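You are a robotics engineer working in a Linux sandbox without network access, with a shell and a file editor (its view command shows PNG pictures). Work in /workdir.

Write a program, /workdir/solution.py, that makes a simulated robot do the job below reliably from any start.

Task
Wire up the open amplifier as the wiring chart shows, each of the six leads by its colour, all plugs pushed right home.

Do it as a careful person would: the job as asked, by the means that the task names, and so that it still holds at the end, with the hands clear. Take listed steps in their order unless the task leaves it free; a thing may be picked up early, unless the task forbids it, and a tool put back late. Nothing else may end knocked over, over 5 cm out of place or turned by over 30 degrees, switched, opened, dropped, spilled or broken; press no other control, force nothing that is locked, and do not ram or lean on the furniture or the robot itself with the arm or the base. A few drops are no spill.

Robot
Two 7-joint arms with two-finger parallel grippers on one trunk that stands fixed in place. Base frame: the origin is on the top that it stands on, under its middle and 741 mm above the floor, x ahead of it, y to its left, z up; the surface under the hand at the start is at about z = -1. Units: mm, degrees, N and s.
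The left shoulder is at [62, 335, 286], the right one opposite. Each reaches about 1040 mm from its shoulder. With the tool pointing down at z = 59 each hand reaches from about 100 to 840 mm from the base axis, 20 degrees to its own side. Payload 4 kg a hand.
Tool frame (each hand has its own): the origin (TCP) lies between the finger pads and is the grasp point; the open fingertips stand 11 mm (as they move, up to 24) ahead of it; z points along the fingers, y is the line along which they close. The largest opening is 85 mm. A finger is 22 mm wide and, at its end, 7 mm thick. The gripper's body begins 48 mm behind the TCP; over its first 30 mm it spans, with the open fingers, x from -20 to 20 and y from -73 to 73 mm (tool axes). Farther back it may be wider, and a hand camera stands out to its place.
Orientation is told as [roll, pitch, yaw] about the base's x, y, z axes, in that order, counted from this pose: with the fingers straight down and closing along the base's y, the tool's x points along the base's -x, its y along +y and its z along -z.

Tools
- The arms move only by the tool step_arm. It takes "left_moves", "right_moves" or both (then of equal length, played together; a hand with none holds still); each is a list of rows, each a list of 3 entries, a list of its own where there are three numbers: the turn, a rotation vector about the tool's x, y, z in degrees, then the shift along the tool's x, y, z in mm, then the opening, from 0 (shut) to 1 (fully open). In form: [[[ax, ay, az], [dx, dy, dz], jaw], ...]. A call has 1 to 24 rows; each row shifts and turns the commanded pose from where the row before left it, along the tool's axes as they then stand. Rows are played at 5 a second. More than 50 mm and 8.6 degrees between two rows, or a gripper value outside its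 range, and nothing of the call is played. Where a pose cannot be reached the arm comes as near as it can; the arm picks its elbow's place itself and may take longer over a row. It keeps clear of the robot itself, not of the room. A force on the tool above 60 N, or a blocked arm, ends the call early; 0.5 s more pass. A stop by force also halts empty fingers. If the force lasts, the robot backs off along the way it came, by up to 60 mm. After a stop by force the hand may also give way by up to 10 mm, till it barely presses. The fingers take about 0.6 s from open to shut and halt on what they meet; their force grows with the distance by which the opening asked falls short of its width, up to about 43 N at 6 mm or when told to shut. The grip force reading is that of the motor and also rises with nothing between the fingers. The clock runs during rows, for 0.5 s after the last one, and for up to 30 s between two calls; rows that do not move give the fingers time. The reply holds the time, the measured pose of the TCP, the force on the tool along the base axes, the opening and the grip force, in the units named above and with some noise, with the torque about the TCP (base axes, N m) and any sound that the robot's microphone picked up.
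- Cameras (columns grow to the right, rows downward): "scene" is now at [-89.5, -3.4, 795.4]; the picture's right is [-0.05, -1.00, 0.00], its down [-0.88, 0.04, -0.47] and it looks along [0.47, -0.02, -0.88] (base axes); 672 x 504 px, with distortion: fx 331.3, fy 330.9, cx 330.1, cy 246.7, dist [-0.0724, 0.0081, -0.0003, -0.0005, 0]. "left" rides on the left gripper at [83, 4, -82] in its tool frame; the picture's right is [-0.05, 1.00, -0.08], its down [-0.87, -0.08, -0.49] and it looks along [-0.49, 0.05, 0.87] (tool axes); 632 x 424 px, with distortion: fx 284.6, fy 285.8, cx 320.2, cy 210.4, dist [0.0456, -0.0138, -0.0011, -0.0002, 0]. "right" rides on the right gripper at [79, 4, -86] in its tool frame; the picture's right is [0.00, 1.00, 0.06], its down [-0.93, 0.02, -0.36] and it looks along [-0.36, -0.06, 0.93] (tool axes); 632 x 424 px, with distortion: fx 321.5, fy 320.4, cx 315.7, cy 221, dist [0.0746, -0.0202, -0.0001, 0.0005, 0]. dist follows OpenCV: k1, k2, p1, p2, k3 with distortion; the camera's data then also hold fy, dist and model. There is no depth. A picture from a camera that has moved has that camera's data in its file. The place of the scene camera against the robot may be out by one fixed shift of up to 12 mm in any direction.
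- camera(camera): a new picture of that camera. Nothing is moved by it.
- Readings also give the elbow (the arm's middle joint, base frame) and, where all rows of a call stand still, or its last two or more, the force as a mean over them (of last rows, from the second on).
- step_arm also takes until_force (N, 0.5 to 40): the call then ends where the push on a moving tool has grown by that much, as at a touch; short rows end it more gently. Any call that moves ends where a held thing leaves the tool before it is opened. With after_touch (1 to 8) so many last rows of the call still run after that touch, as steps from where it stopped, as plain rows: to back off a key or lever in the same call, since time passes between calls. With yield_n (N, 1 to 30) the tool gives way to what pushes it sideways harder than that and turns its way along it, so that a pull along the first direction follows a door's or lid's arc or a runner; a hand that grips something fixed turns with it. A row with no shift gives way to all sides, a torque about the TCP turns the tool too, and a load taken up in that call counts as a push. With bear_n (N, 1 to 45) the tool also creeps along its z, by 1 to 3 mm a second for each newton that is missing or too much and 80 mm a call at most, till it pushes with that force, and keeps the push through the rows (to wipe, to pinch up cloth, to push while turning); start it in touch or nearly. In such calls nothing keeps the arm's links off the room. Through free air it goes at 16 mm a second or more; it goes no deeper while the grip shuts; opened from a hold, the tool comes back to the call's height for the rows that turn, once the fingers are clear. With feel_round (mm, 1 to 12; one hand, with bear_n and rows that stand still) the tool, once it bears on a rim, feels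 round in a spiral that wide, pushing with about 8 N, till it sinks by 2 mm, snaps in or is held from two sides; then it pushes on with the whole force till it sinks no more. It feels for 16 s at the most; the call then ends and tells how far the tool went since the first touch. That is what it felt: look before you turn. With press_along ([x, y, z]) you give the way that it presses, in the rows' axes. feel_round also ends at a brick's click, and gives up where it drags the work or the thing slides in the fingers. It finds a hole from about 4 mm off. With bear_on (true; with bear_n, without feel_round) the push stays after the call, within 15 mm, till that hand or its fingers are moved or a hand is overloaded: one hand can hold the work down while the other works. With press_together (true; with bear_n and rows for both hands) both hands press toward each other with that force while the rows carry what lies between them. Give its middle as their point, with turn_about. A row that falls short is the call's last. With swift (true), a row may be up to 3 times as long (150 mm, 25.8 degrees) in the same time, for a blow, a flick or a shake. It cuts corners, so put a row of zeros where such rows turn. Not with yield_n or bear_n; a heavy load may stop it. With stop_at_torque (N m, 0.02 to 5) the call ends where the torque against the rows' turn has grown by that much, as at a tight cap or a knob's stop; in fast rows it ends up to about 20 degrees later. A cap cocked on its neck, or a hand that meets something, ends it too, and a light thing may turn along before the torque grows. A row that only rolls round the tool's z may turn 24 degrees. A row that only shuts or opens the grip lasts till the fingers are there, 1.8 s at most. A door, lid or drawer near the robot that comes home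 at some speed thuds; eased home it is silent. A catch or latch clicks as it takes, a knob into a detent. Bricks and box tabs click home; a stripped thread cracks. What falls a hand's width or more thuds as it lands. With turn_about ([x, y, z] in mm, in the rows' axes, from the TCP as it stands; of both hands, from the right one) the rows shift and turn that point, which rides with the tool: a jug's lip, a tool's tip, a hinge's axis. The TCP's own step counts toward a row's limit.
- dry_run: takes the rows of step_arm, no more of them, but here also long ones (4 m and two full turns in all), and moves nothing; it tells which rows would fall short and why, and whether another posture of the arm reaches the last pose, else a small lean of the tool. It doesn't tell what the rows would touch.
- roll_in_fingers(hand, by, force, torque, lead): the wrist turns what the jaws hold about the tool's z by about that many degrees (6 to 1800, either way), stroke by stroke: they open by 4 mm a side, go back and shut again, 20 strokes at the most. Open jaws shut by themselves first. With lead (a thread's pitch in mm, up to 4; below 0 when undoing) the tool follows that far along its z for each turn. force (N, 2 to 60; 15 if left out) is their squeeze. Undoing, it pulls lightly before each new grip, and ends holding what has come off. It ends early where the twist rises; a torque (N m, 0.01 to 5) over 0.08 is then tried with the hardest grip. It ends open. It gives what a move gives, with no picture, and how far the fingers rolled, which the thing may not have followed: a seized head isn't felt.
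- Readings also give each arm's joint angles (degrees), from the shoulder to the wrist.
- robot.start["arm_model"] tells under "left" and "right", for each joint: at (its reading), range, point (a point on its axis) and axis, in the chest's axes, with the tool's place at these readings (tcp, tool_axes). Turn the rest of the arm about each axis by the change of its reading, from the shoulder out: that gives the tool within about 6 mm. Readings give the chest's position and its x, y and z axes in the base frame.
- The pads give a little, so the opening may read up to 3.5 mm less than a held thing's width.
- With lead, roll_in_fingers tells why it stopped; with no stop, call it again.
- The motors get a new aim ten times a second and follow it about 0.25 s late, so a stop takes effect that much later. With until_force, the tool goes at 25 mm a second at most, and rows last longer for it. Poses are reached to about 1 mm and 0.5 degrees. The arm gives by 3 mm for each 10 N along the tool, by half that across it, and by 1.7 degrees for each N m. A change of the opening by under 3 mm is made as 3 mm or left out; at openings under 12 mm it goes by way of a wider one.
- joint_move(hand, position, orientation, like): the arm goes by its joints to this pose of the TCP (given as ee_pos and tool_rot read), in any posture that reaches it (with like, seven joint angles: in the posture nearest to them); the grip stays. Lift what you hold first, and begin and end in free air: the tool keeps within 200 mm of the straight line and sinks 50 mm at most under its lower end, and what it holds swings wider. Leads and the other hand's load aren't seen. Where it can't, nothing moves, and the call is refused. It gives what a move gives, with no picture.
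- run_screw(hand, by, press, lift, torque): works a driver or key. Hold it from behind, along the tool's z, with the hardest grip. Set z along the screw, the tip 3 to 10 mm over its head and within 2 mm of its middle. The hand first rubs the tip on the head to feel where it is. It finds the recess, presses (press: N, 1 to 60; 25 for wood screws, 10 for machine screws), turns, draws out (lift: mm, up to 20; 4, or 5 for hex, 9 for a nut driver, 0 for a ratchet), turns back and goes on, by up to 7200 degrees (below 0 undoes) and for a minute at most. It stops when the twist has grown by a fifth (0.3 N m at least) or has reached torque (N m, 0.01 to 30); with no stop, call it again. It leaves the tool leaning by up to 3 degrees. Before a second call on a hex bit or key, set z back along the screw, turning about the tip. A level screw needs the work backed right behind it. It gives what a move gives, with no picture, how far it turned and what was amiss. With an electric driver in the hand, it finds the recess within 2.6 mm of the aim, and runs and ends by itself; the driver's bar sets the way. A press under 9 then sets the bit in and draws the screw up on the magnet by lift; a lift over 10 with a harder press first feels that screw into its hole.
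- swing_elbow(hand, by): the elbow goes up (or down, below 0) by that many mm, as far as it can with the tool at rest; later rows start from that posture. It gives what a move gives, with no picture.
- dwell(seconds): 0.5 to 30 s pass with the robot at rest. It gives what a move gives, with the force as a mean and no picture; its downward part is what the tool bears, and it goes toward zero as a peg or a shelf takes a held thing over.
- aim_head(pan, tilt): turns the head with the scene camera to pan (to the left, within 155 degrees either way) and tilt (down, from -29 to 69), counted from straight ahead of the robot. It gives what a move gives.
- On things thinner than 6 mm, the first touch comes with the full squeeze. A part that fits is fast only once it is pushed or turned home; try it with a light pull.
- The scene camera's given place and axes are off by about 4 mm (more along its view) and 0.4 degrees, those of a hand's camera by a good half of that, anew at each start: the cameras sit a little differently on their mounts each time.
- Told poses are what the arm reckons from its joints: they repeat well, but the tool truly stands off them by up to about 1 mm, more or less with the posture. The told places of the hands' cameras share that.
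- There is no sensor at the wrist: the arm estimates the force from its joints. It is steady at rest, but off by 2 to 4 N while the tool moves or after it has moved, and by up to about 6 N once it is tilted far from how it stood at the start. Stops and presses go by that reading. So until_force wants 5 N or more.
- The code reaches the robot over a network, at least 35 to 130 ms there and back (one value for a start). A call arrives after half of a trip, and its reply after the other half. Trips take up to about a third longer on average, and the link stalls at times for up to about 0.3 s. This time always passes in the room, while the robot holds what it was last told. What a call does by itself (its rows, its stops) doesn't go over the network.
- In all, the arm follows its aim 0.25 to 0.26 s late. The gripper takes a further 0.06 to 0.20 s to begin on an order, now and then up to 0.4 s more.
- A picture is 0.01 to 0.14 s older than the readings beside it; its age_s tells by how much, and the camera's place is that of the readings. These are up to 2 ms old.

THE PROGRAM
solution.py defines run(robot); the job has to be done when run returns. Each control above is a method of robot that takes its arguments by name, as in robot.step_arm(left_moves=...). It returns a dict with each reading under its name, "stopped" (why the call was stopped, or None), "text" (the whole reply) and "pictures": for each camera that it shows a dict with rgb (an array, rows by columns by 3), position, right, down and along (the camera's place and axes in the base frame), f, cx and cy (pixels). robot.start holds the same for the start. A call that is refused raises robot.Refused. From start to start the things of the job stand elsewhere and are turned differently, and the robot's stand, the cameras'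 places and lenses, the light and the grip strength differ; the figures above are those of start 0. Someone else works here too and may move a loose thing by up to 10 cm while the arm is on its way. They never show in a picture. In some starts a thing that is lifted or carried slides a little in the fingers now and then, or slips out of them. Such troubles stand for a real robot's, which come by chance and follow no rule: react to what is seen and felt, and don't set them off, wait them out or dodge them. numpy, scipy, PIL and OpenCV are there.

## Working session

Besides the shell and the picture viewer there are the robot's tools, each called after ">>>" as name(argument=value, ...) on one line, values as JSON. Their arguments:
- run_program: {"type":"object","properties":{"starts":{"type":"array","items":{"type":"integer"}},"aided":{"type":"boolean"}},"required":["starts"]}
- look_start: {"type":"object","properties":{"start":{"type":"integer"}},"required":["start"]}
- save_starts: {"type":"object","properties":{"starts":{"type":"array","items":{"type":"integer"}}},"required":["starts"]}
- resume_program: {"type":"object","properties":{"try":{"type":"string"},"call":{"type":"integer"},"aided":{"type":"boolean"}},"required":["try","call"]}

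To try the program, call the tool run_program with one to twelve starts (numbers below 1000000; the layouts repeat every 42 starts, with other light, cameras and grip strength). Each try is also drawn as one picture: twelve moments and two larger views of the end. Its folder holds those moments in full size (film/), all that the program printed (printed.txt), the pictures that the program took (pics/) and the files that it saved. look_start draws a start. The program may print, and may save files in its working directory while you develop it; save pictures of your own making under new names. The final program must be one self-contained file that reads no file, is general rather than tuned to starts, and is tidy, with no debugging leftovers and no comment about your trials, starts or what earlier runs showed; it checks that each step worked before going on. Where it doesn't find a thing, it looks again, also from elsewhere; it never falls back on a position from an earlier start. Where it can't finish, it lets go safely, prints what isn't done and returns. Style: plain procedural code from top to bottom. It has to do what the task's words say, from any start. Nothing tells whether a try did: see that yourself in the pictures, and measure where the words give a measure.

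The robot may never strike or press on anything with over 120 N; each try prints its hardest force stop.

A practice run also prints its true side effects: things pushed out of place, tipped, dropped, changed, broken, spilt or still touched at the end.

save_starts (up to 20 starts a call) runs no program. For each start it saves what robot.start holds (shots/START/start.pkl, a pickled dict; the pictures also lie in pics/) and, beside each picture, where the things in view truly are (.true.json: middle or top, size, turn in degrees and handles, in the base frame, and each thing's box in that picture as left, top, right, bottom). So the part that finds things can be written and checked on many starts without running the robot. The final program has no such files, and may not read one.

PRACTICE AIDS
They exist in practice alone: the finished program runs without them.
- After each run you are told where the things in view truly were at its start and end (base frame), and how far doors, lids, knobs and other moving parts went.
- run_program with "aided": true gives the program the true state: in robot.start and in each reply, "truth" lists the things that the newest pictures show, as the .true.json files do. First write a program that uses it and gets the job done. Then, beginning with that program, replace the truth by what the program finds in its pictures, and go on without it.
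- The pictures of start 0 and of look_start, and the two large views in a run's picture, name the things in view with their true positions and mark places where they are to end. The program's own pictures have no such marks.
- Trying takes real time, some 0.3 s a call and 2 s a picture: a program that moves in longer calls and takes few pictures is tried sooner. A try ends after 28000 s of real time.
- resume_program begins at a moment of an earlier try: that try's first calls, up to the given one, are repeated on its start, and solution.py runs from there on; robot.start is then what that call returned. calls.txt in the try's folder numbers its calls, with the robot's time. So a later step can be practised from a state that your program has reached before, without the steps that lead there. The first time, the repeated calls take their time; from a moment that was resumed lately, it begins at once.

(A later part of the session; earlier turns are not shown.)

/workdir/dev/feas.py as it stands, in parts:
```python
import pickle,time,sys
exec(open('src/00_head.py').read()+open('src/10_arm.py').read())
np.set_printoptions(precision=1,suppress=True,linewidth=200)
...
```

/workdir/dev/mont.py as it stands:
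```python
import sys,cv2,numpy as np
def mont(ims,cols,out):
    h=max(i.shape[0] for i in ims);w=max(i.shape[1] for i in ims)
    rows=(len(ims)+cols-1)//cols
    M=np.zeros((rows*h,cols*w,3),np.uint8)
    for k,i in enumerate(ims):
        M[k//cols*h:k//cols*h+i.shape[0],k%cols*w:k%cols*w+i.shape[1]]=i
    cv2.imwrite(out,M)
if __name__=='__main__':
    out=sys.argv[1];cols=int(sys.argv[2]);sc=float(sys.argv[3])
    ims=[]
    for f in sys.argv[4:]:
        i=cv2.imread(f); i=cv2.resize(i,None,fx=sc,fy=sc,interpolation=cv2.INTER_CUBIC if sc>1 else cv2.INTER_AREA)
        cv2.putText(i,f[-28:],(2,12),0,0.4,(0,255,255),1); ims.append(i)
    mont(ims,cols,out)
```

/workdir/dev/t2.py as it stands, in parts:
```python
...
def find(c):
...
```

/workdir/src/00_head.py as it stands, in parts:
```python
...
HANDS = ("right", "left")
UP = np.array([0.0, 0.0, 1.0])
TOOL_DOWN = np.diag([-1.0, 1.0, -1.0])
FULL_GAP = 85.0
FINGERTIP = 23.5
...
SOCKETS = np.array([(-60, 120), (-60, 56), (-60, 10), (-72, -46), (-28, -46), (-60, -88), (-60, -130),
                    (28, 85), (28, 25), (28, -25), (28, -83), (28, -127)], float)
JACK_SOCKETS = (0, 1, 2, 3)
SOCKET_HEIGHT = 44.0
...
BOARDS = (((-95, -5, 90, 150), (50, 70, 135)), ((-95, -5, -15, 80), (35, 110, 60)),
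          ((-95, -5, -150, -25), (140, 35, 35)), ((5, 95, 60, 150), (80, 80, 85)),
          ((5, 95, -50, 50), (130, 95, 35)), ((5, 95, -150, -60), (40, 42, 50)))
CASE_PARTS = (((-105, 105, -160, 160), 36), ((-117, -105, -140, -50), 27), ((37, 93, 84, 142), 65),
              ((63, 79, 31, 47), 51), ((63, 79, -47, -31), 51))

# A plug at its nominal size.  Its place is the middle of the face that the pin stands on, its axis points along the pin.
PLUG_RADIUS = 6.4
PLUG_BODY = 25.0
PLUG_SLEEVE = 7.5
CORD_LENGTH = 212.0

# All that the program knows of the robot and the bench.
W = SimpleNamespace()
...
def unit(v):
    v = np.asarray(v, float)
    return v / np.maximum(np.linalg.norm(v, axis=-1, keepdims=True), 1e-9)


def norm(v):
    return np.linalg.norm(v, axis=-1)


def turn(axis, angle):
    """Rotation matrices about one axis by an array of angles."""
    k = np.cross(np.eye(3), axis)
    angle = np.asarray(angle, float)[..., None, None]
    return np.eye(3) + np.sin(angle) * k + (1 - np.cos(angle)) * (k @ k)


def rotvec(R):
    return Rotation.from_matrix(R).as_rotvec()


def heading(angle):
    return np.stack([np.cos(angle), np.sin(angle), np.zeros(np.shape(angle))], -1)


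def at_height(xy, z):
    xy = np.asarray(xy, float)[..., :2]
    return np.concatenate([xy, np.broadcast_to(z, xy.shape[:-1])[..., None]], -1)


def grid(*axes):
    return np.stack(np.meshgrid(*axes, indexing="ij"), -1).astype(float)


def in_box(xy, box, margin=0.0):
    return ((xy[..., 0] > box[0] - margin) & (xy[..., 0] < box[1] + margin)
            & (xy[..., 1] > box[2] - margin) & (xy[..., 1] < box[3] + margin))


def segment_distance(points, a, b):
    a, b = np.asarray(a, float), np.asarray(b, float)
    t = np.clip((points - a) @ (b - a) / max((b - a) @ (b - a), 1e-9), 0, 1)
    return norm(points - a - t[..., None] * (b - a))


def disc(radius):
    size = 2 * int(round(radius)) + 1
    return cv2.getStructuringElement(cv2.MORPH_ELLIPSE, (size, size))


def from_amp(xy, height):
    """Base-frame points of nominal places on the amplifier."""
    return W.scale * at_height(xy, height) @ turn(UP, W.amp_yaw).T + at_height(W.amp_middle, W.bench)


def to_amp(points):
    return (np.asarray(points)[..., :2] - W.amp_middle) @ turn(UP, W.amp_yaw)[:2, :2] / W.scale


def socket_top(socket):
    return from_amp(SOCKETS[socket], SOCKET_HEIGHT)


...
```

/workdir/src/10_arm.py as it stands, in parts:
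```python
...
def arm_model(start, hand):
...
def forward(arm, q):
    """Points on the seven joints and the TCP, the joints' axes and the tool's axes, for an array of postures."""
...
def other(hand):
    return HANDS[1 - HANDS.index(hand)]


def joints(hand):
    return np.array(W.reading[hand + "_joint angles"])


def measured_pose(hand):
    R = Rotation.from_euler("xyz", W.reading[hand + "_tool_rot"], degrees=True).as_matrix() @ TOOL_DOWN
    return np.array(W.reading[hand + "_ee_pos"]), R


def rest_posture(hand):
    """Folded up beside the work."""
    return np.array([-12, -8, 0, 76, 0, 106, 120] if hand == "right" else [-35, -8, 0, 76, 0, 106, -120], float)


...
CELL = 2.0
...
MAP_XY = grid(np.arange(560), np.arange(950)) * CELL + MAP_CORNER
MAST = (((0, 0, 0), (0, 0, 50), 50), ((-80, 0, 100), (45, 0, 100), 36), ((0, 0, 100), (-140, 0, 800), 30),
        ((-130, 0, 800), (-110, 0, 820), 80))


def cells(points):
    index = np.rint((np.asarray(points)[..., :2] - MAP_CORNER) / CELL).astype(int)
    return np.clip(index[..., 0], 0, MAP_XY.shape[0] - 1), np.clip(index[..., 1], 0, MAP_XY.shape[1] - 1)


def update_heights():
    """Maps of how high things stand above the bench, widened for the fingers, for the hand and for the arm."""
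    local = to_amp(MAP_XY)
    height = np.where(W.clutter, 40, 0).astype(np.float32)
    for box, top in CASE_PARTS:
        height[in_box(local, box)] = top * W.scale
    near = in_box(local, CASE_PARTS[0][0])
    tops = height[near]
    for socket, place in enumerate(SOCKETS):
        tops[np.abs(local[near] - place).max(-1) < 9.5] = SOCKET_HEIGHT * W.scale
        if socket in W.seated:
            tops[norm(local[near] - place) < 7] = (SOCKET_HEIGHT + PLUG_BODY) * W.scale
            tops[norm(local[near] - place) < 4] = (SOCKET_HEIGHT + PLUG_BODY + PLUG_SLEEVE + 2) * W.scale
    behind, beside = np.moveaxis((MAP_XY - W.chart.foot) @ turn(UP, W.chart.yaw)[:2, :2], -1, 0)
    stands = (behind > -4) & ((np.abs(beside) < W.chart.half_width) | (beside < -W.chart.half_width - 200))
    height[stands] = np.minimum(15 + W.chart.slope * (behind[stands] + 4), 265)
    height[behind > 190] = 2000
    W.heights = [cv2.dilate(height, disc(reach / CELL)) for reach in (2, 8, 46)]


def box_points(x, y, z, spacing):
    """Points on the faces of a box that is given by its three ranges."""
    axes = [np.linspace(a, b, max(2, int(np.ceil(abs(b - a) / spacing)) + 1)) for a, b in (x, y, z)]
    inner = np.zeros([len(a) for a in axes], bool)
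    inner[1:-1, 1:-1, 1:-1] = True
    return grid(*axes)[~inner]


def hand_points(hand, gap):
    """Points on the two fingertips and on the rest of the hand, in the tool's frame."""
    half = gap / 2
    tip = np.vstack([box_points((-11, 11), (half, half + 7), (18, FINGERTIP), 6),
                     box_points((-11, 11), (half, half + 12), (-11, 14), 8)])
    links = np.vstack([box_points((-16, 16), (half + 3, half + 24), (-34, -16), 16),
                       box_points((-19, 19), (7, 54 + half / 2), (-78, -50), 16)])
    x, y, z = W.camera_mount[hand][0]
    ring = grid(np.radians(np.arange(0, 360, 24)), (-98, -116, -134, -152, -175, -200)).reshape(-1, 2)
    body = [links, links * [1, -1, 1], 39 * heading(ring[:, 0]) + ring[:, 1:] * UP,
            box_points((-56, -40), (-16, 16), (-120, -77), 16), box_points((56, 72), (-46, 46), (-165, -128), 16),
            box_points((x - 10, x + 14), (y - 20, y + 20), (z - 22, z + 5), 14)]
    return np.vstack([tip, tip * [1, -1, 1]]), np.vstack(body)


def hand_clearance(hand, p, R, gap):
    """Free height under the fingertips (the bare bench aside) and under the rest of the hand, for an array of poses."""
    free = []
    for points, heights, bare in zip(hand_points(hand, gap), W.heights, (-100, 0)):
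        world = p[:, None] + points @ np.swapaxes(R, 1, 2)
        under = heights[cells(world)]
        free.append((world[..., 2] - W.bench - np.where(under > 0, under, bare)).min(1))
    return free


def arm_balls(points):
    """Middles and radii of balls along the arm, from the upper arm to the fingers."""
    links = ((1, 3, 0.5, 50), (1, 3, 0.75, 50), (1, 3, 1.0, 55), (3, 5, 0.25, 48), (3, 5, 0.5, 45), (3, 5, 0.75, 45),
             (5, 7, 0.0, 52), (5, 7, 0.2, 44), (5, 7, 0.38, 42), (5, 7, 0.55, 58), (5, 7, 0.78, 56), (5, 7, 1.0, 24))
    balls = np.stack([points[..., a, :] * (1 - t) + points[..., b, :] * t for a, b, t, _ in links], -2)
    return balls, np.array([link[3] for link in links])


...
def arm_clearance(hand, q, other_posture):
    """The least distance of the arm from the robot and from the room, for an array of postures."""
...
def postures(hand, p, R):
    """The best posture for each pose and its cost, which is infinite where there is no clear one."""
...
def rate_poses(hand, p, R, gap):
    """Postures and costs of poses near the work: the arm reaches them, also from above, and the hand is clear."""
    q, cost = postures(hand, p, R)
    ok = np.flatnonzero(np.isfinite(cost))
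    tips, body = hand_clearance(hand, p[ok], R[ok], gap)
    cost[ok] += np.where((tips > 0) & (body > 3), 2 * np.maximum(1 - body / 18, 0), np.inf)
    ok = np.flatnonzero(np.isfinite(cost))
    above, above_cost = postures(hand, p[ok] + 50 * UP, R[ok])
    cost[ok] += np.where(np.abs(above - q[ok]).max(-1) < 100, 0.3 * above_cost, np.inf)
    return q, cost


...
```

```bash
cd /workdir && python - <<'E'
import re
s=open('src/10_arm.py').read()
old=s[s.index("def update_heights():"):s.index("def box_points")]
new='''def update_heights():
    """Maps of how high things stand above the bench: as they are, and widened for the hand and for the arm."""
    height = np.where(W.clutter, 40, 0).astype(np.float32)
    for foot, top in (((0, 0), 115), (W.arm["left"].shoulder[:2], 340), (W.arm["right"].shoulder[:2], 340)):
        height[norm(MAP_XY - foot) < 55] = top
    for box, top in ROBOT_PARTS:
        height = np.maximum(height, top * in_box(MAP_XY, box), dtype=np.float32)
    local = to_amp(MAP_XY)
    near = in_box(local, CASE_PARTS[0][0], 60)
    local, tops, loops = local[near], height[near], np.zeros(near.sum())
    for box, top in CASE_PARTS:
        tops[in_box(local, box)] = top * W.scale
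    for socket, place in enumerate(SOCKETS):
        tops[np.abs(local - place).max(-1) < 9.5] = SOCKET_HEIGHT * W.scale
        if socket in W.seated:
            tops[norm(local - place) < 7] = (SOCKET_HEIGHT + PLUG_BODY) * W.scale
            tops[norm(local - place) < 4] = (SOCKET_HEIGHT + PLUG_BODY + PLUG_SLEEVE + 2) * W.scale
            loops[norm(local - place) < 40] = LOOP_HEIGHT
    height[near] = tops
    behind, beside = np.moveaxis((MAP_XY - W.chart.foot) @ turn(UP, W.chart.yaw)[:2, :2], -1, 0)
    half_width = CHART_SHEET[3] * W.chart.scale + 4
    stands = (behind > -4) & ((np.abs(beside) < half_width) | (beside < -half_width - 200))
    height[stands] = np.minimum(10 + (behind[stands] + 4) / np.tan(W.chart.lean), 275)
    height[behind > 190] = 2000
    W.heights = [cv2.dilate(height, disc(reach / CELL)) for reach in (2, 8, 46)]
    W.loops = np.zeros_like(height)
    W.loops[near] = loops


'''
s=s.replace(old,new)
s=s.replace('''        ((-130, 0, 800), (-110, 0, 820), 80))
''','''        ((-130, 0, 800), (-110, 0, 820), 80))
ROBOT_PARTS = (((-135, 79, -27, 27), 115), ((-150, 15, -27, 27), 800), ((-10, 118, 262, 398), 25),
               ((-10, 118, -398, -262), 25))
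''')
open('src/10_arm.py','w').write(s)
s=open('src/00_head.py').read()
s=s.replace('''CORD_LENGTH = 212.0
''','''CORD_LENGTH = 212.0
LOOP_HEIGHT = 160.0
''').replace('''
# A plug at its''','''# The chart draws the amplifier to scale; this is its sheet in the same measure.
CHART_SHEET = (-110, 135, -175, 175)

# A plug at its''')
open('src/00_head.py','w').write(s)
E
cat > src/20_move.py <<'E'


# ---------------------------------------------------------------- moving

def order(control, **arguments):
    """One call to the robot.  Keeps its readings and sounds, and tells whether it ran through."""
    W.reading = control(**arguments)
    W.sounds += " " + str(W.reading.get("heard", ""))
    return not W.reading["stopped"] and "out of reach" not in W.reading["text"]


def rows_along(hand, poses, stride, most_turn=8.3):
    rows = []
    p, R = measured_pose(hand)
    for next_p, next_R in poses:
        spin = rotvec(R.T @ next_R)
        count = max(1, int(np.ceil(max(norm(next_p - p) / stride, np.degrees(norm(spin)) / most_turn))))
        for i in range(count):
            axes = R @ Rotation.from_rotvec(spin * i / count).as_matrix()
            rows.append([np.degrees(spin / count).tolist(), ((next_p - p) @ axes / count).tolist(),
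                         W.gap[hand] / FULL_GAP])
        p, R = next_p, next_R
    return rows


def in_reach(hand, poses):
    try:
        return "fall short" not in W.robot.dry_run(**{hand + "_moves": rows_along(hand, poses, 1000, 180)})["text"]
    except W.robot.Refused:
        return False


def follow(hand, poses, stride=40.0, **stops):
    rows = rows_along(hand, poses, stride)
    return all(order(W.robot.step_arm, **{hand + "_moves": rows[i:i + 24]}, **stops) for i in range(0, len(rows), 24))


def shift(hand, by, stride=20.0, **stops):
    p, R = measured_pose(hand)
    return follow(hand, [(p + by, R)], stride, **stops)


def settle(hand, p, R, within=0.4):
    """Goes to a pose close by and takes out what friction in the joints leaves over."""
    for _ in range(4):
        if not follow(hand, [(p, R)], 15.0):
            return False
        if norm((measured_pose(hand)[0] - p)[:2]) < within:
            break
    return True


def set_gap(hand, gap):
    W.gap[hand] = gap
    order(W.robot.step_arm, **{hand + "_moves": [[[0, 0, 0], [0, 0, 0], gap / FULL_GAP]]})
    return W.reading[hand + "_finger_gap"]


def path_is_clear(hand, path, headroom):
    """Whether a run of postures keeps its distance from everything, or at least the distance that its ends have."""
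    points, _, R = forward(W.arm[hand], path)
    tips, body, loops = hand_clearance(hand, points[:, -1], R, max(W.gap[hand], 13))
    lowest = points[:, -1, 2] - W.bench - FINGERTIP
    checks = ((arm_clearance(hand, path, joints(other(hand))), 6), (np.min([tips, body, lowest], 0), headroom),
              (loops, headroom - 25 if W.gap[hand] else -np.inf))
    return all(free.min() > min(wanted, free[0] - 3, free[-1] - 3) for free, wanted in checks)


def joint_path(hand, q):
    """A clear run of postures from the present one to q: straight if it can be, else by way of a third one."""
    arm, start = W.arm[hand], joints(hand)
    for attempt in range(250):
        via = np.clip((start + q) / 2 + W.random.normal(size=7) * min(attempt, 45), arm.low, arm.high)
        path = np.vstack([np.linspace(a, b, 2 + int(np.abs(b - a).max() / 5)) for a, b in ((start, via), (via, q))])
        if path_is_clear(hand, path, 30):
            return [start, via, q] if attempt else [start, q]
    return None


def swing_to(hand, start, q, goal=None):
    """Moves by the joints, in legs that are so short that the tool stays near a straight line."""
    points, _, R = forward(W.arm[hand], np.linspace(start, q, 12))
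    track = points[:, -1]
    if segment_distance(track, track[0], track[-1]).max() > 130 or track[:, 2].min() < track[[0, -1], 2].min() - 30:
        return swing_to(hand, start, (start + q) / 2) and swing_to(hand, (start + q) / 2, q, goal)
    p, R = goal or (track[-1], R[-1])
    angles = Rotation.from_matrix(R @ TOOL_DOWN).as_euler("xyz", degrees=True)
    try:
        return order(W.robot.joint_move, hand=hand, position=p.tolist(), orientation=angles.tolist(), like=q.tolist())
    except W.robot.Refused:
        poses = list(zip(track, forward(W.arm[hand], np.linspace(start, q, 12))[2]))[1:-1] + [(p, R)]
        return in_reach(hand, poses) and follow(hand, poses)


def travel(hand, q, goal=None):
    """Brings an empty hand to a posture, or to a pose in about that posture."""
    path = joint_path(hand, q)
    return path is not None and all(swing_to(hand, a, b, goal if b is q else None) for a, b in zip(path, path[1:]))


def rest(hand):
    return np.abs(joints(hand) - rest_posture(hand)).max() < 12 or travel(hand, rest_posture(hand))
E
cat > src/30_see.py <<'E'


# ---------------------------------------------------------------- pictures

# The middle of what a hand's camera sees past the fingers, in the tool's axes.
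SIGHT = unit([-0.21, 0.0, 1.0])


def as_view(camera, told):
    view = SimpleNamespace(camera=camera, rgb=np.asarray(told["rgb"], np.float32), place=np.array(told["position"]),
                           axes=np.array([told["right"], told["down"], told["along"]]),
                           focal=np.array([told["f"], told.get("fy", told["f"])]),
                           centre=np.array([told["cx"], told["cy"]]), dist=told.get("dist", np.zeros(5)))
    view.free = np.ones(view.rgb.shape[:2], np.uint8)
    if camera in HANDS:
        p, R = measured_pose(camera)
        half = W.reading[camera + "_finger_gap"] / 2
        finger = np.vstack([box_points((-11, 11), (half, half + 12), (-11, FINGERTIP), 50),
                            box_points((-16, 16), (half, half + 30), (-45, -20), 50)])
        for way in (1, -1):
            outline = project(view, p + (finger * [1, way, 1]) @ R.T)
            cv2.fillConvexPoly(view.free, cv2.convexHull(np.rint(outline).astype(np.int32)), 0)
    return view


def take(camera):
    return as_view(camera, W.robot.camera(camera=camera)["pictures"][camera])


def project(view, points):
    """Pixels of base-frame points, with what is known of the error in the camera's mounting taken out."""
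    fix = W.camera_fix[view.camera]
    seen = ((points - view.place) @ view.axes.T - fix[:3]) @ Rotation.from_rotvec(fix[3:]).as_matrix()
    x, y = np.moveaxis(np.clip(seen[..., :2] / np.maximum(seen[..., 2:], 1e-3), -1.6, 1.6), -1, 0)
    k1, k2, p1, p2, k3 = view.dist
    r2 = x * x + y * y
    radial = 1 + r2 * (k1 + r2 * (k2 + r2 * k3))
    return view.centre + view.focal * np.stack([x * radial + 2 * p1 * x * y + p2 * (r2 + 2 * x * x),
                                                y * radial + p1 * (r2 + 2 * y * y) + 2 * p2 * x * y], -1)


def sample(view, points):
    """The colours at a sheet of points, and which of the points are in the picture and not behind the fingers."""
    pixels = project(view, points).astype(np.float32)
    return (cv2.remap(view.rgb, pixels, None, cv2.INTER_LINEAR, borderMode=cv2.BORDER_REPLICATE),
            cv2.remap(view.free, pixels, None, cv2.INTER_NEAREST) > 0)


def in_sight(eye, points):
    """Whether nothing that is known to stand on the bench lies between low points and an eye."""
    ray = eye - points
    clear = np.ones(ray.shape[:-1], bool)
    for rise in (0, 15, 28, 55, 100, 170, 260):
        on_ray = points + ray * np.minimum(rise / ray[..., 2:], 1)
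        clear &= W.heights[0][cells(on_ray)] < on_ray[..., 2] - W.bench + 1
    return clear


def go_and_look(hand, target, distance, sight=-UP, yaw=None):
    """A picture of a point, taken as nearly as may be along the given line of sight and with the given yaw."""
    g = grid(np.radians(np.arange(0, 360, 20)), (-0.5, -0.25, 0, 0.25, 0.5), (-0.5, -0.25, 0, 0.25, 0.5), (1, 1.25))
    g = g.reshape(-1, 4)
    level = turn(UP, g[:, 0]) @ TOOL_DOWN
    along = unit(unit(sight) + at_height(g[:, 1:3], 0.0))
    spin = np.cross(level @ SIGHT, along)
    R = Rotation.from_rotvec(unit(spin) * np.arcsin(norm(spin))[:, None]).as_matrix() @ level
    eye = target - distance * g[:, 3:] * along
    p = eye - R @ W.camera_mount[hand]
    q, cost = postures(hand, p, R)
    tips, body, loops = hand_clearance(hand, p, R, W.gap[hand])
    cost += np.where((np.minimum(tips, body) > 35) & (loops > 10) & in_sight(eye, target), 0, np.inf)
    cost += 4 * norm(g[:, 1:3]) + 4 * g[:, 3] + np.abs(q - joints(hand)).max(-1) / 90
    if yaw is not None:
        cost -= 3 * np.cos(g[:, 0] - yaw)
    for i in np.argsort(cost)[:8]:
        if np.isfinite(cost[i]) and rest(other(hand)) and travel(hand, q[i], (p[i], R[i])):
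            return take(hand)
    return None


# ---------------------------------------------------------------- the amplifier and its chart

def features(rgb):
    """Two colour differences and the local contrast: what stays the same under any light."""
    log = np.log(rgb.astype(np.float32) + 12)
    light = 0.6 * log.mean(-1)
    return np.dstack([log[..., 0] - log[..., 1], log[..., 2] - log[..., 1], light - cv2.blur(light, (15, 15))])


def drawing(xy, as_chart):
    """How the amplifier, or its drawing on the chart, looks at nominal places."""
    rgb = np.full(xy.shape[:-1] + (3,), 240 if as_chart else 120, np.float32)
    if as_chart:
        rgb[in_box(xy, CASE_PARTS[0][0])] = 205
    for box, colour in BOARDS:
        rgb[in_box(xy, box)] = 0.45 * np.array(colour) + 125 if as_chart else colour
    if not as_chart:
        rgb[np.abs(xy[..., None, :] - SOCKETS).max(-1).min(-1) < 9] = (190, 190, 175)
    return features(cv2.GaussianBlur(rgb, (0, 0), 1.5))


def spot_amp(view):
    """Finds the amplifier roughly by the pattern of its boards."""
    xy = grid(np.arange(-40, 760, 3), np.arange(-600, 900, 3))
    seen = features(sample(view, at_height(xy, W.bench + 32))[0])
    patch = grid(np.arange(-180, 181, 3), np.arange(-180, 181, 3))
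    finds = []
    for yaw in np.radians(np.arange(-45, 46, 3)):
        local = patch @ turn(UP, yaw)[:2, :2]
        mask = in_box(local, CASE_PARTS[0][0], -7).astype(np.float32)
        match = np.nan_to_num(cv2.matchTemplate(seen, drawing(local, False), cv2.TM_CCOEFF_NORMED, mask=mask),
                              posinf=0, neginf=0)
        finds.append((match.max(), yaw, xy[np.unravel_index(match.argmax(), match.shape)] + 180))
    score, yaw, middle = max(finds, key=lambda find: find[0])
    if score > 0.55:
        W.amp_yaw, W.amp_middle = yaw, middle
    return score > 0.55


def find_holes(view, search):
    """The empty sockets that the picture shows near where they are expected: numbers, pixels and colours."""
    step = 0.4
    span = step * np.arange(-round((search + 7.2) / step), round((search + 7.2) / step) + 1)
    radius = norm(grid(np.arange(-18, 19), np.arange(-18, 19))) * step
    holes = []
    for socket in set(range(len(SOCKETS))) - set(W.seated):
        rgb, free = sample(view, from_amp(SOCKETS[socket] + grid(span, span), SOCKET_HEIGHT))
        pattern = np.clip(radius - (2.3 if socket in JACK_SOCKETS else 3.25), -0.6, 0.6).astype(np.float32)
        match = cv2.matchTemplate(rgb.min(-1), pattern, cv2.TM_CCOEFF_NORMED)
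        i, j = np.unravel_index(match.argmax(), match.shape)
        if match[i, j] < 0.8 or min(i, j) == 0 or max(i, j) == len(match) - 1 or not free[i:i + 37, j:j + 37].all():
            continue
        fine = [(a - c) / (2 * (a + c - 2 * b)) for a, b, c in (match[i - 1:i + 2, j], match[i, j - 1:j + 2])]
        place = SOCKETS[socket] + span[[i + 18, j + 18]] + step * np.array(fine)
        holes.append((socket, project(view, from_amp(place, SOCKET_HEIGHT)),
                      np.median(rgb[i:i + 37, j:j + 37][radius > 5], 0)))
    return holes


def fit_amp(sightings, doubt, calibrate=()):
    """Fits the amplifier's place to holes seen in pictures; with cameras to calibrate, also them and its size."""
    before = np.r_[W.amp_middle, W.bench, 150 * W.amp_yaw]
    spread = np.r_[np.full(3, 1.5), np.full(3, np.radians(0.2))]

    def misses(x):
        W.amp_middle, W.bench, W.amp_yaw = x[:2], x[2], x[3] / 150
        if calibrate:
            W.scale = 1 + 0.05 * x[4]
            W.camera_fix.update(zip(calibrate, x[5:].reshape(-1, 6) * spread))
        return np.vstack([project(view, socket_top([hole[0] for hole in holes])) - [hole[1] for hole in holes]
                          for view, holes in sightings if holes])

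    start = np.concatenate([before] + [[(W.scale - 1) / 0.05]] * bool(calibrate)
                           + [W.camera_fix[camera] / spread for camera in calibrate])
    fit = least_squares(lambda x: np.r_[misses(x).ravel() / 0.5, (x[:4] - before) / doubt, x[4:]], start,
                        loss="soft_l1", f_scale=2.0)
    return np.median(norm(misses(fit.x)))


def chart_points(xy, chart):
    slope = np.sin(chart.lean) * heading(chart.yaw) + np.cos(chart.lean) * UP
    return at_height(chart.foot, W.bench) + chart.scale * ((xy[..., :1] - CHART_SHEET[0]) * slope
                                                           + xy[..., 1:] * heading(chart.yaw + np.pi / 2))


def spot_chart(view):
    """Finds how the chart stands behind the amplifier."""
    xy = grid(np.arange(-99, 106, 3), np.arange(-168, 169, 3))

    def plain(image):
        return unit((image - image.mean((0, 1))).ravel())

    def chart_of(x):
        return SimpleNamespace(foot=x[:2], yaw=x[2] / 200, scale=x[3] / 150, lean=x[4] / 200)

    def misses(x, blur):
        rgb = sample(view, chart_points(xy, chart_of(x)))[0]
        return np.r_[plain(features(cv2.GaussianBlur(rgb, (0, 0), blur))) - wanted, (x[3:] - (183, 105)) / 400]

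    wanted = plain(drawing(xy, True))
    guesses = grid(W.amp_middle[0] + np.arange(90, 290, 20), W.amp_middle[1] + np.arange(-120, 121, 24),
                   [0], [183], [105]).reshape(-1, 5)
    fits = []
    for x in sorted(guesses, key=lambda x: norm(misses(x, 4)))[:3]:
        for blur in (3, 1.5):
            x = least_squares(lambda y: misses(y - 1000, blur), x + 1000, diff_step=1e-3, max_nfev=25).x - 1000
        fits.append((1 - norm(misses(x, 1.5)) ** 2 / 2, chart_of(x)))
    return max(fits, key=lambda fit: fit[0])
E
cat > dev/g1.py <<'E'


import pickle,time
def keep(name,obj): pickle.dump(obj,open(name+'.pkl','wb'))
def begin(robot):
    W.robot, W.reading, W.sounds = robot, robot.start, ""
    W.random = np.random.default_rng(0)
    W.arm = {hand: arm_model(robot.start, hand) for hand in HANDS}
    W.gap = dict.fromkeys(HANDS, FULL_GAP)
    W.camera_fix = {camera: np.zeros(6) for camera in HANDS + ("scene",)}
    W.camera_mount = {}
    for hand in HANDS:
        p, R = measured_pose(hand)
        W.camera_mount[hand] = (robot.start["pictures"][hand]["position"] - p) @ R
    W.scale, W.bench, W.seated = 1.0, -3.0, {}
    W.clutter = np.zeros(MAP_XY.shape[:2], bool)

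def run(robot):
    np.set_printoptions(precision=2,suppress=True,linewidth=200)
    t0=time.time()
    begin(robot)
    log=[]
    cam=robot.camera
    global take
    def take(camera):
        r=cam(camera=camera); log.append((camera,r['pictures'][camera],{k:v for k,v in W.reading.items() if k not in('pictures','truth')},r.get('truth')))
        print('pic',len(log)-1,camera,W.reading['time'],round(time.time()-t0), W.reading.get(camera+'_joint angles'))
        return as_view(camera,r['pictures'][camera])
    print(spot_amp(as_view('scene',robot.start['pictures']['scene'])),W.amp_middle,W.amp_yaw)
    W.chart=SimpleNamespace(foot=W.amp_middle+[120,0],yaw=0.,scale=1.5,lean=np.radians(30))
    update_heights()
    S=[]
    try:
      for n,hand in enumerate(HANDS):
        s=1 if hand=='left' else -1
        set_gap(hand,26)
        for k,(at,d,sight,yaw) in enumerate((((-20,0),300,(0,0,-1),0),((-20,60),240,(0,-.5,-1),-np.pi/2),((-20,-60),240,(0,.5,-1),np.pi/2))):
            v=go_and_look(hand,from_amp(at,SOCKET_HEIGHT+1),d,np.array(sight,float),yaw)
            if v is None: print('no view');continue
            for search in (20,5):
                h=find_holes(v,search)
                if len(h)>3: print(len(h),fit_amp(S+[(v,h)],20,HANDS[:n+1]),W.amp_middle,np.degrees(W.amp_yaw),W.bench,W.scale,W.camera_fix[hand]*[1,1,1,57.3,57.3,57.3])
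            S.append((v,h))
        update_heights()
        v=go_and_look(hand,at_height(W.amp_middle+[110,0],W.bench+100),300,np.array([1,0,-.8]),0)
        if v is not None:
            h=find_holes(v,5);S.append((v,h));print(len(h),fit_amp(S,20,HANDS[:n+1]),W.amp_middle,np.degrees(W.amp_yaw),W.bench,W.scale,W.camera_fix[hand]*[1,1,1,57.3,57.3,57.3])
            sc,ch=spot_chart(v);print('chart',sc,ch)
            if sc>.7: W.chart=ch;update_heights()
        for at in ((60,290*s),(-130,290*s),(-200,60*s)):
            v=go_and_look(hand,from_amp(at,6),340)
            if v is None: print('no view',at)
        seen=[]
        for l in log:
            for t in l[3] or []:
                if 'plug' in t['name'] and (t['centre'][1]-W.amp_middle[1])*s>0 and all(norm(np.array(t['centre'])-x)>110 for x in seen): seen.append(np.array(t['centre']))
        for x in seen:
            if go_and_look(hand,x,230) is None: print('no view',x)
      print(rest('left'));take('scene')
    finally:
      keep('log',(log,{k:v for k,v in vars(W).items() if k not in('robot','heights','loops','reading','clutter')}))
E
cat src/*.py dev/g1.py > solution.py; sed -i 's/x, y, z = W.camera_mount\[hand\]\[0\]/x, y, z = W.camera_mount[hand]/' src/10_arm.py
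python - <<'E'
s=open('/workdir/src/10_arm.py').read()
old=s[s.index("def hand_clearance"):s.index("def arm_balls")]
new='''def hand_clearance(hand, p, R, gap):
    """For an array of poses: the free height under the fingertips (the bare bench aside), under the rest of the hand,
    and over the loops of the leads that are plugged in."""
    tips, body = (p[:, None] + points @ np.swapaxes(R, 1, 2) - W.bench * UP for points in hand_points(hand, gap))
    under = W.heights[0][cells(tips)]
    whole = np.concatenate([tips[:, ::8], body], 1)
    return ((tips[..., 2] - np.where(under > 0, under, -100)).min(1), (body[..., 2] - W.heights[1][cells(body)]).min(1),
            (whole[..., 2] - W.loops[cells(whole)]).min(1))


'''
s=s.replace(old,new).replace("    tips, body = hand_clearance(hand, p[ok]","    tips, body, _ = hand_clearance(hand, p[ok]")
open('/workdir/src/10_arm.py','w').write(s)
E
cat src/*.py dev/g1.py > solution.py
```

```text
(no output)
```

>>> run_program(starts=[0,7,8], aided=true)

```text
start 0: the program ran to its end; ended at 123 s after 42 calls; force stops 0; side effects: none; picture: runs/010_start0/film.png
truly, at the start (base frame, mm): yellow lead middle [219.0, 217.0, 2.0]; yellow plug middle [190.0, 173.0, 5.0], turned 163.0 degrees; yellow plug middle [180.0, 138.0, 5.0], turned -49.0 degrees; red lead middle [103.0, -96.0, 1.0]; red plug middle [110.0, -8.0, 5.0], turned 142.0 degrees; red plug middle [99.0, -64.0, 5.0], turned -132.0 degrees; white lead middle [355.0, 295.0, 2.0]; white plug middle [391.0, 230.0, 5.0], turned 87.0 degrees; white plug middle [429.0, 251.0, 5.0], turned -138.0 degrees; green lead middle [308.0, -272.0, 2.0]; green plug middle [271.0, -236.0, 5.0], turned -37.0 degrees; green plug middle [341.0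, -173.0, 5.0], turned 20.0 degrees; blue lead middle [500.0, 327.0, 2.0]; blue plug middle [449.0, 311.0, 5.0], turned -180.0 degrees; blue plug middle [476.0, 232.0, 5.0], turned 138.0 degrees; purple lead middle [379.0, -297.0, 2.0]
truly, at the end (base frame, mm): yellow lead middle [219.0, 217.0, 2.0]; yellow plug middle [190.0, 173.0, 5.0], turned 163.0 degrees; yellow plug middle [180.0, 138.0, 5.0], turned -49.0 degrees; red lead middle [103.0, -96.0, 1.0]; red plug middle [110.0, -8.0, 5.0], turned 142.0 degrees; red plug middle [99.0, -64.0, 5.0], turned -132.0 degrees; white lead middle [355.0, 295.0, 2.0]; white plug middle [391.0, 230.0, 5.0], turned 87.0 degrees; white plug middle [429.0, 251.0, 5.0], turned -138.0 degrees; green lead middle [308.0, -272.0, 2.0]; green plug middle [271.0, -236.0, 5.0], turned -37.0 degrees; green plug middle [341.0, -173.0, 5.0], turned 20.0 degrees; blue lead middle [500.0, 327.0, 2.0]; blue plug middle [449.0, 311.0, 5.0], turned -180.0 degrees; blue plug middle [476.0, 232.0, 5.0], turned 138.0 degrees; purple lead middle [379.0, -297.0, 2.0]
72195 -1.4244449980305405 1.027549815290686 [-0.64  0.2   0.2  -0.08  0.03  0.22]
pic 3 right 32.5 22 [70.8, 12.3, -4.7, 115.5, 53.4, 50.2, 53.3]
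5 0.18428546174643745 [356.19  38.45] -4.280510155696848 -1.1311932283561805 1.0298108210148544 [-1.3   0.29 -0.79 -0.11  0.15  0.01]
chart 0.7458426368118953 namespace(foot=array([524.92,  28.78]), yaw=np.float64(-0.03796416631437069), scale=np.float64(1.2807957627490851), lean=np.float64(0.5037873671326054))
pic 4 right 38.1 27 [-6.1, 16.3, 0.6, 100.8, -10.3, 70.6, 130.9]
pic 5 right 39.7 28 [-0.4, 14.6, 0.4, 111.3, -7.5, 77.5, 142.0]
pic 6 right 43.1 30 [52.9, 3.6, -0.2, 116.5, -13.6, 59.9, 93.9]
pic 7 right 45.2 32 [56.4, 18.1, -3.2, 124.2, -15.9, 41.2, 112.9]
pic 8 right 48.6 35 [1.2, 16.1, -0.3, 127.5, -11.2, 45.7, 146.9]
pic 9 left 68.1 46 [33.3, 29.0, -4.4, 80.4, -5.0, 80.2, 143.6]
10 0.15626248672224163 [356.2   38.44] -4.28527386200762 -1.0988836741473134 1.029177310732895 [ 0.46  0.42 -5.43  0.03  0.02 -0.03]
10 0.1565043915614091 [356.2   38.44] -4.2856121712219215 -1.098534167433443 1.0291769803017938 [ 0.45  0.42 -5.42  0.03  0.02 -0.03]
pic 10 left 81.3 54 [32.2, 6.9, 3.6, 123.4, -18.6, 42.1, -96.4]
10 0.284140422658298 [356.26  38.17] -4.320867717085561 -0.3749381134263627 1.025639995380795 [-1.38 -0.05 -5.21 -0.07  0.2   0.14]
10 0.2842137957336649 [356.26  38.17] -4.321045932282772 -0.37396090574021196 1.0256351691080299 [-1.39 -0.05 -5.21 -0.07  0.2   0.14]
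pic 11 left 88.2 59 [58.9, 32.2, -1.4, 84.4, 10.2, 75.5, 17.2]
9 0.2754564533559739 [356.16  38.16] -4.304795991078025 -0.614703984022158 1.026775816965512 [-2.02 -0.07 -5.58 -0.07  0.29  0.16]
9 0.2753909258604892 [356.16  38.16] -4.304808878350325 -0.614611893500369 1.0267749621549804 [-2.02 -0.07 -5.58 -0.07  0.29  0.16]
pic 12 left 92.4 62 [71.6, 7.7, -1.1, 118.8, 50.4, 52.2, 75.8]
0 0.2753905108129524 [356.16  38.16] -4.3048086884549965 -0.6146127377564831 1.0267749659542214 [-2.02 -0.07 -5.58 -0.07  0.29  0.16]
chart 0.7573933298304923 namespace(foot=array([523.73,  32.87]), yaw=np.float64(-0.05734809308364447), scale=np.float64(1.2706286193175371), lean=np.float64(0.502281694657795))
pic 13 left 97.9 66 [-8.6, 27.3, 1.5, 82.9, -6.5, 80.4, 151.5]
pic 14 left 100.4 68 [-22.4, 1.0, 4.1, 118.6, -6.9, 70.4, 149.3]
pic 15 left 104.2 71 [32.7, 1.1, -6.0, 118.5, -10.8, 67.1, 126.1]
pic 16 left 106.6 73 [30.4, 15.8, -1.3, 127.0, -8.1, 47.7, 154.0]
pic 17 left 108.9 74 [0.8, 28.9, -2.2, 104.1, -8.7, 56.1, 142.7]
True
pic 18 scene 123.0 83 None

start 7: the program ran to its end; ended at 128 s after 42 calls; force stops 0; side effects: none; picture: runs/010_start7/film.png
truly, at the start (base frame, mm): yellow lead middle [11.0, 200.0, -7.0]; yellow plug middle [37.0, 110.0, -3.0], turned 160.0 degrees; yellow plug middle [79.0, 182.0, -3.0], turned 29.0 degrees; red lead middle [162.0, -323.0, -7.0]; red plug middle [139.0, -260.0, -3.0], turned 2.0 degrees; red plug middle [160.0, -239.0, -3.0], turned 19.0 degrees; white lead middle [233.0, 309.0, -7.0]; white plug middle [267.0, 215.0, -3.0], turned 38.0 degrees; white plug middle [293.0, 289.0, -3.0], turned 32.0 degrees; green lead middle [252.0, -309.0, -7.0]; green plug middle [231.0, -242.0, -3.0], turned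 -28.0 degrees; green plug middle [298.0, -229.0, -3.0], turned 93.0 degrees; blue lead middle [352.0, 384.0, -7.0]; blue plug middle [318.0, 299.0, -3.0], turned -7.0 degrees; blue plug middle [401.0, 324.0, -3.0], turned -168.0 degrees; purple lead middle [392.0, -346.0, -7.0]
truly, at the end (base frame, mm): yellow lead middle [11.0, 200.0, -7.0]; yellow plug middle [37.0, 110.0, -3.0], turned 160.0 degrees; yellow plug middle [79.0, 182.0, -3.0], turned 29.0 degrees; red lead middle [162.0, -323.0, -7.0]; red plug middle [139.0, -260.0, -3.0], turned 2.0 degrees; red plug middle [160.0, -239.0, -3.0], turned 19.0 degrees; white lead middle [233.0, 309.0, -7.0]; white plug middle [267.0, 215.0, -3.0], turned 38.0 degrees; white plug middle [293.0, 289.0, -3.0], turned 32.0 degrees; green lead middle [252.0, -309.0, -7.0]; green plug middle [231.0, -242.0, -3.0], turned -28.0 degrees; green plug middle [298.0, -229.0, -3.0], turned 93.0 degrees; blue lead middle [352.0, 384.0, -7.0]; blue plug middle [318.0, 299.0, -3.0], turned -7.0 degrees; blue plug middle [401.0, 324.0, -3.0], turned -168.0 degrees; purple lead middle [392.0, -346.0, -7.0]
23964878091 0.9897157783483064 [ 1.06  2.    0.08 -0.08 -0.03 -0.23]
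pic 3 right 44.6 30 [76.0, 6.2, -4.2, 112.0, 34.2, 57.4, 64.9]
3 0.23960235010284606 [244.12  20.73] 3.408076455770969 -8.760884695866348 0.9896079403123652 [ 1.72  1.78  0.31 -0.11 -0.18  0.01]
chart 0.7487415489468645 namespace(foot=array([419.73,  13.86]), yaw=np.float64(0.06465927981331504), scale=np.float64(1.2449568496480228), lean=np.float64(0.5193333237426601))
pic 4 right 50.4 35 [-2.0, 11.4, -0.7, 107.7, -7.7, 70.2, 144.6]
pic 5 right 52.0 36 [-4.5, 7.4, -0.2, 121.4, -6.3, 74.7, 145.2]
pic 6 right 56.1 39 [63.8, 5.0, -4.5, 115.6, -11.9, 64.4, 117.4]
pic 7 right 58.5 41 [46.3, 18.8, -2.0, 131.3, 4.6, 50.6, 145.2]
pic 8 right 61.1 43 [10.6, 22.3, 1.2, 117.5, -8.4, 51.1, 156.5]
pic 9 left 80.0 55 [46.1, 19.4, -0.4, 97.3, -8.7, 71.7, 136.7]
9 0.2253684189630189 [244.12  20.73] 3.4590205664357354 -8.799145143978121 0.9891190118624281 [-0.3  -3.33 -4.68  0.31 -0.21  0.2 ]
9 0.2253701807571802 [244.12  20.73] 3.4594344554610212 -8.799611287447023 0.989120528415622 [-0.3  -3.34 -4.68  0.31 -0.21  0.21]
pic 10 left 84.2 58 [20.1, 19.8, -69.1, 123.9, 39.5, 54.9, 144.5]
10 0.34029036457156997 [244.32  20.7 ] 3.3546757161463896 -8.257737370927327 0.988369539296624 [-2.3  -2.6  -5.28  0.34  0.04  0.46]
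10 0.34181538431477726 [244.32  20.7 ] 3.354503895017208 -8.254865904480468 0.9883581771297408 [-2.3  -2.6  -5.27  0.34  0.04  0.46]
pic 11 left 91.1 63 [66.5, 31.5, -2.1, 87.9, 4.7, 75.4, 28.7]
8 0.5877591694232219 [244.62  20.37] 3.4392496936742463 -8.717002959920993 0.9890487226852592 [-0.6  -1.11 -4.5   0.56 -0.24  0.33]
8 0.5880497123200044 [244.62  20.37] 3.439366113886689 -8.717628214388341 0.9890497239781068 [-0.59 -1.1  -4.5   0.56 -0.24  0.33]
pic 12 left 95.2 66 [71.7, 4.6, -7.1, 113.4, 33.5, 60.4, 84.8]
3 0.5919133098431011 [244.62  20.37] 3.53998267680328 -8.702792864960232 0.9893000920483901 [-0.63 -0.75 -4.69  0.62 -0.23  0.2 ]
chart 0.7403486366706161 namespace(foot=array([420.49,  16.24]), yaw=np.float64(0.05559934784253926), scale=np.float64(1.2398065737788269), lean=np.float64(0.5051221839002676))
pic 13 left 100.9 71 [-10.9, 7.3, 1.0, 113.2, -6.0, 69.9, 154.3]
no view (-130, 290)
pic 14 left 105.3 74 [51.2, 2.1, -15.7, 119.4, -11.8, 63.9, 118.6]
pic 15 left 107.5 76 [66.8, 14.0, -2.7, 132.3, -12.5, 42.2, 140.2]
pic 16 left 111.0 78 [10.4, 19.3, -1.2, 123.4, -7.9, 47.4, 154.3]
pic 17 left 113.0 80 [-11.5, 30.6, -1.6, 102.8, -5.9, 57.2, 153.9]
True
pic 18 scene 127.7 89 None

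start 8: the program ran to its end; ended at 102 s after 43 calls; force stops 0; side effects: none; picture: runs/010_start8/film.png
truly, at the start (base frame, mm): yellow lead middle [78.0, 662.0, 0.0]; yellow plug middle [58.0, 590.0, 4.0], turned 15.0 degrees; yellow plug middle [132.0, 589.0, 4.0], turned -147.0 degrees; red lead middle [165.0, 137.0, 0.0]; red plug middle [124.0, 215.0, 4.0], turned -175.0 degrees; red plug middle [229.0, 204.0, 4.0], turned -29.0 degrees; white lead middle [346.0, 768.0, 0.0]; white plug middle [299.0, 720.0, 4.0], turned -24.0 degrees; white plug middle [322.0, 679.0, 4.0], turned 156.0 degrees; green lead middle [349.0, 102.0, 1.0]; green plug middle [283.0, 154.0, 4.0], turned 55.0 degrees; green plug middle [322.0, 176.0, 4.0], turned 23.0 degrees; blue lead middle [453.0, 781.0, 0.0]; blue plug middle [416.0, 750.0, 4.0], turned -173.0 degrees; blue plug middle [444.0, 681.0, 4.0], turned 152.0 degrees; purple lead middle [390.0, 110.0, 2.0]
truly, at the end (base frame, mm): yellow lead middle [78.0, 662.0, 0.0]; yellow plug middle [58.0, 590.0, 4.0], turned 15.0 degrees; yellow plug middle [132.0, 589.0, 4.0], turned -147.0 degrees; red lead middle [165.0, 137.0, 0.0]; red plug middle [124.0, 215.0, 4.0], turned -175.0 degrees; red plug middle [229.0, 204.0, 4.0], turned -29.0 degrees; white lead middle [346.0, 768.0, 0.0]; white plug middle [299.0, 720.0, 4.0], turned -24.0 degrees; white plug middle [322.0, 679.0, 4.0], turned 156.0 degrees; green lead middle [349.0, 102.0, 1.0]; green plug middle [283.0, 154.0, 4.0], turned 55.0 degrees; green plug middle [322.0, 176.0, 4.0], turned 23.0 degrees; blue lead middle [453.0, 781.0, 0.0]; blue plug middle [416.0, 750.0, 4.0], turned -173.0 degrees; blue plug middle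 [444.0, 681.0, 4.0], turned 152.0 degrees; purple lead middle [390.0, 110.0, 2.0]
492331691582 1.0835077490143818 [ 1.32  2.55  0.78 -0.05  0.12  0.02]
pic 3 right 35.2 24 [74.8, 43.3, -1.4, 57.2, 26.6, 53.1, 79.5]
2 0.10074276371534424 [313.23 440.67] 3.6374659292241205 -1.8660110053647847 1.0780366756312558 [ 1.28  1.31  4.36 -0.05  0.12  0.15]
chart 0.7211704143825622 namespace(foot=array([486.32, 422.94]), yaw=np.float64(0.010095133767530342), scale=np.float64(1.2846465382038286), lean=np.float64(0.522345290217753))
pic 4 right 38.7 27 [41.4, 28.3, -2.0, 81.6, -9.9, 63.7, 60.7]
pic 5 right 40.6 29 [60.8, 15.7, 1.7, 100.8, -12.5, 58.4, 67.0]
no view (-200, -60)
pic 6 right 42.5 30 [72.3, 31.4, -1.3, 99.7, -11.5, 41.5, 54.8]
pic 7 right 44.3 32 [54.9, 29.3, 0.2, 103.6, -13.8, 39.4, 55.4]
pic 8 left 53.7 38 [-12.4, 10.1, -1.7, 108.1, 6.5, 72.2, -151.7]
9 0.10801258333045817 [313.22 440.61] 3.604596127351628 -1.659511575905793 1.0779414766632311 [ 1.36 -0.86  0.67  0.06  0.27 -0.07]
9 0.10808507641335942 [313.22 440.61] 3.6043481937163158 -1.6591227164988598 1.077938823447877 [ 1.37 -0.86  0.66  0.06  0.27 -0.07]
pic 9 left 60.1 42 [-47.7, 15.4, -0.3, 112.4, -9.1, 64.8, -47.0]
7 0.23827859842436117 [313.32 440.54] 3.5317019144558057 -1.77650028812685 1.0779954086764492 [-0.5  -0.66  0.89  0.08  0.52  0.08]
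7 0.2385860137805475 [313.32 440.54] 3.531515524058187 -1.7770413268775411 1.077996120537355 [-0.51 -0.66  0.89  0.08  0.52  0.08]
pic 10 left 67.5 47 [5.4, 3.9, -5.0, 127.4, 17.9, 54.6, 77.3]
7 0.36436735805407244 [313.29 440.25] 3.5494259217033512 -1.5237799299342367 1.0782436265407878 [-0.86  0.78  0.87  0.29  0.53  0.09]
7 0.3587331636050221 [313.29 440.25] 3.5494602375960227 -1.5238803188795667 1.0782411647426509 [-0.86  0.79  0.87  0.29  0.53  0.09]
pic 11 left 70.2 49 [31.9, 2.5, -11.4, 129.3, 46.4, 64.4, 102.5]
0 0.3587340861786711 [313.29 440.25] 3.54946048842154 -1.523883874424463 1.078241169554764 [-0.86  0.79  0.87  0.29  0.53  0.09]
chart 0.7080125857083033 namespace(foot=array([485.45, 425.81]), yaw=np.float64(0.008669836316344685), scale=np.float64(1.3021266636657538), lean=np.float64(0.5605335177206382))
pic 12 left 76.3 54 [-58.8, 17.0, 2.2, 99.0, -6.3, 53.0, 24.3]
pic 13 left 78.4 56 [-80.7, 5.2, 4.6, 114.3, -7.3, 50.0, 29.7]
pic 14 left 83.4 59 [-101.6, 5.8, 5.7, 117.1, -8.3, 74.0, 107.9]
pic 15 left 86.0 61 [-110.8, 18.1, 0.0, 123.7, -12.3, 46.6, 139.8]
pic 16 left 89.0 64 [-74.6, 31.0, -1.3, 100.2, -14.1, 50.4, 102.5]
pic 17 left 90.8 65 [-63.0, 38.9, -1.1, 84.7, -13.3, 55.6, 89.6]
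True
pic 18 scene 102.3 72 None
```

```bash
cd /workdir; head -12 runs/010_start7/printed.txt; python dev/mont.py dev/m.png 4 0.75 $(ls runs/010_start7/pics/*.png | tail -n +4); python dev/mont.py dev/m1.png 4 0.75 $(ls runs/010_start8/pics/*.png | tail -n +4)
```

```text
True [248.  21.] 0.05235987755982989
pic 0 right 18.1 13 [49.8, 23.6, -1.0, 89.1, -9.0, 74.9, 132.1]
11 0.06839726835441834 [241.75  20.21] 3.5144907905632796 -8.427789757521397 0.9885992961202797 [ 0.01  0.04 -0.02 -0.02 -0.02 -0.  ]
11 0.08468485421621828 [241.8   20.21] 3.513478083039865 -10.673467625189323 0.9950259158251027 [ 0.    0.   -0.01 -0.02 -0.02 -0.  ]
pic 1 right 24.4 17 [69.1, 36.4, -1.0, 79.2, 3.9, 79.0, 27.9]
10 0.1036828867414617 [242.79  19.87] 3.482582555549187 -12.146936934316797 0.9990217069356583 [-0.41  0.73  0.24 -0.05 -0.01  0.03]
10 0.10817195406594929 [242.79  19.86] 3.4817291712633773 -12.15895087562575 0.9990466728175604 [-0.41  0.74  0.25 -0.05 -0.01  0.04]
pic 2 right 33.5 23 [49.3, 5.6, 2.6, 127.7, -19.2, 38.9, -131.5]
8 0.1966877517067033 [244.14  20.77] 3.7055444064404535 -8.622449247062644 0.98971617059202 [ 1.06  2.    0.09 -0.08 -0.03 -0.23]
8 0.19261547203329737 [244.14  20.78] 3.7059542205575777 -8.61723964878091 0.9897157783483064 [ 1.06  2.    0.08 -0.08 -0.03 -0.23]
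pic 3 right 44.6 30 [76.0, 6.2, -4.2, 112.0, 34.2, 57.4, 64.9]
3 0.23960235010284606 [244.12  20.73] 3.408076455770969 -8.760884695866348 0.9896079403123652 [ 1.72  1.78  0.31 -0.11 -0.18  0.01]
```

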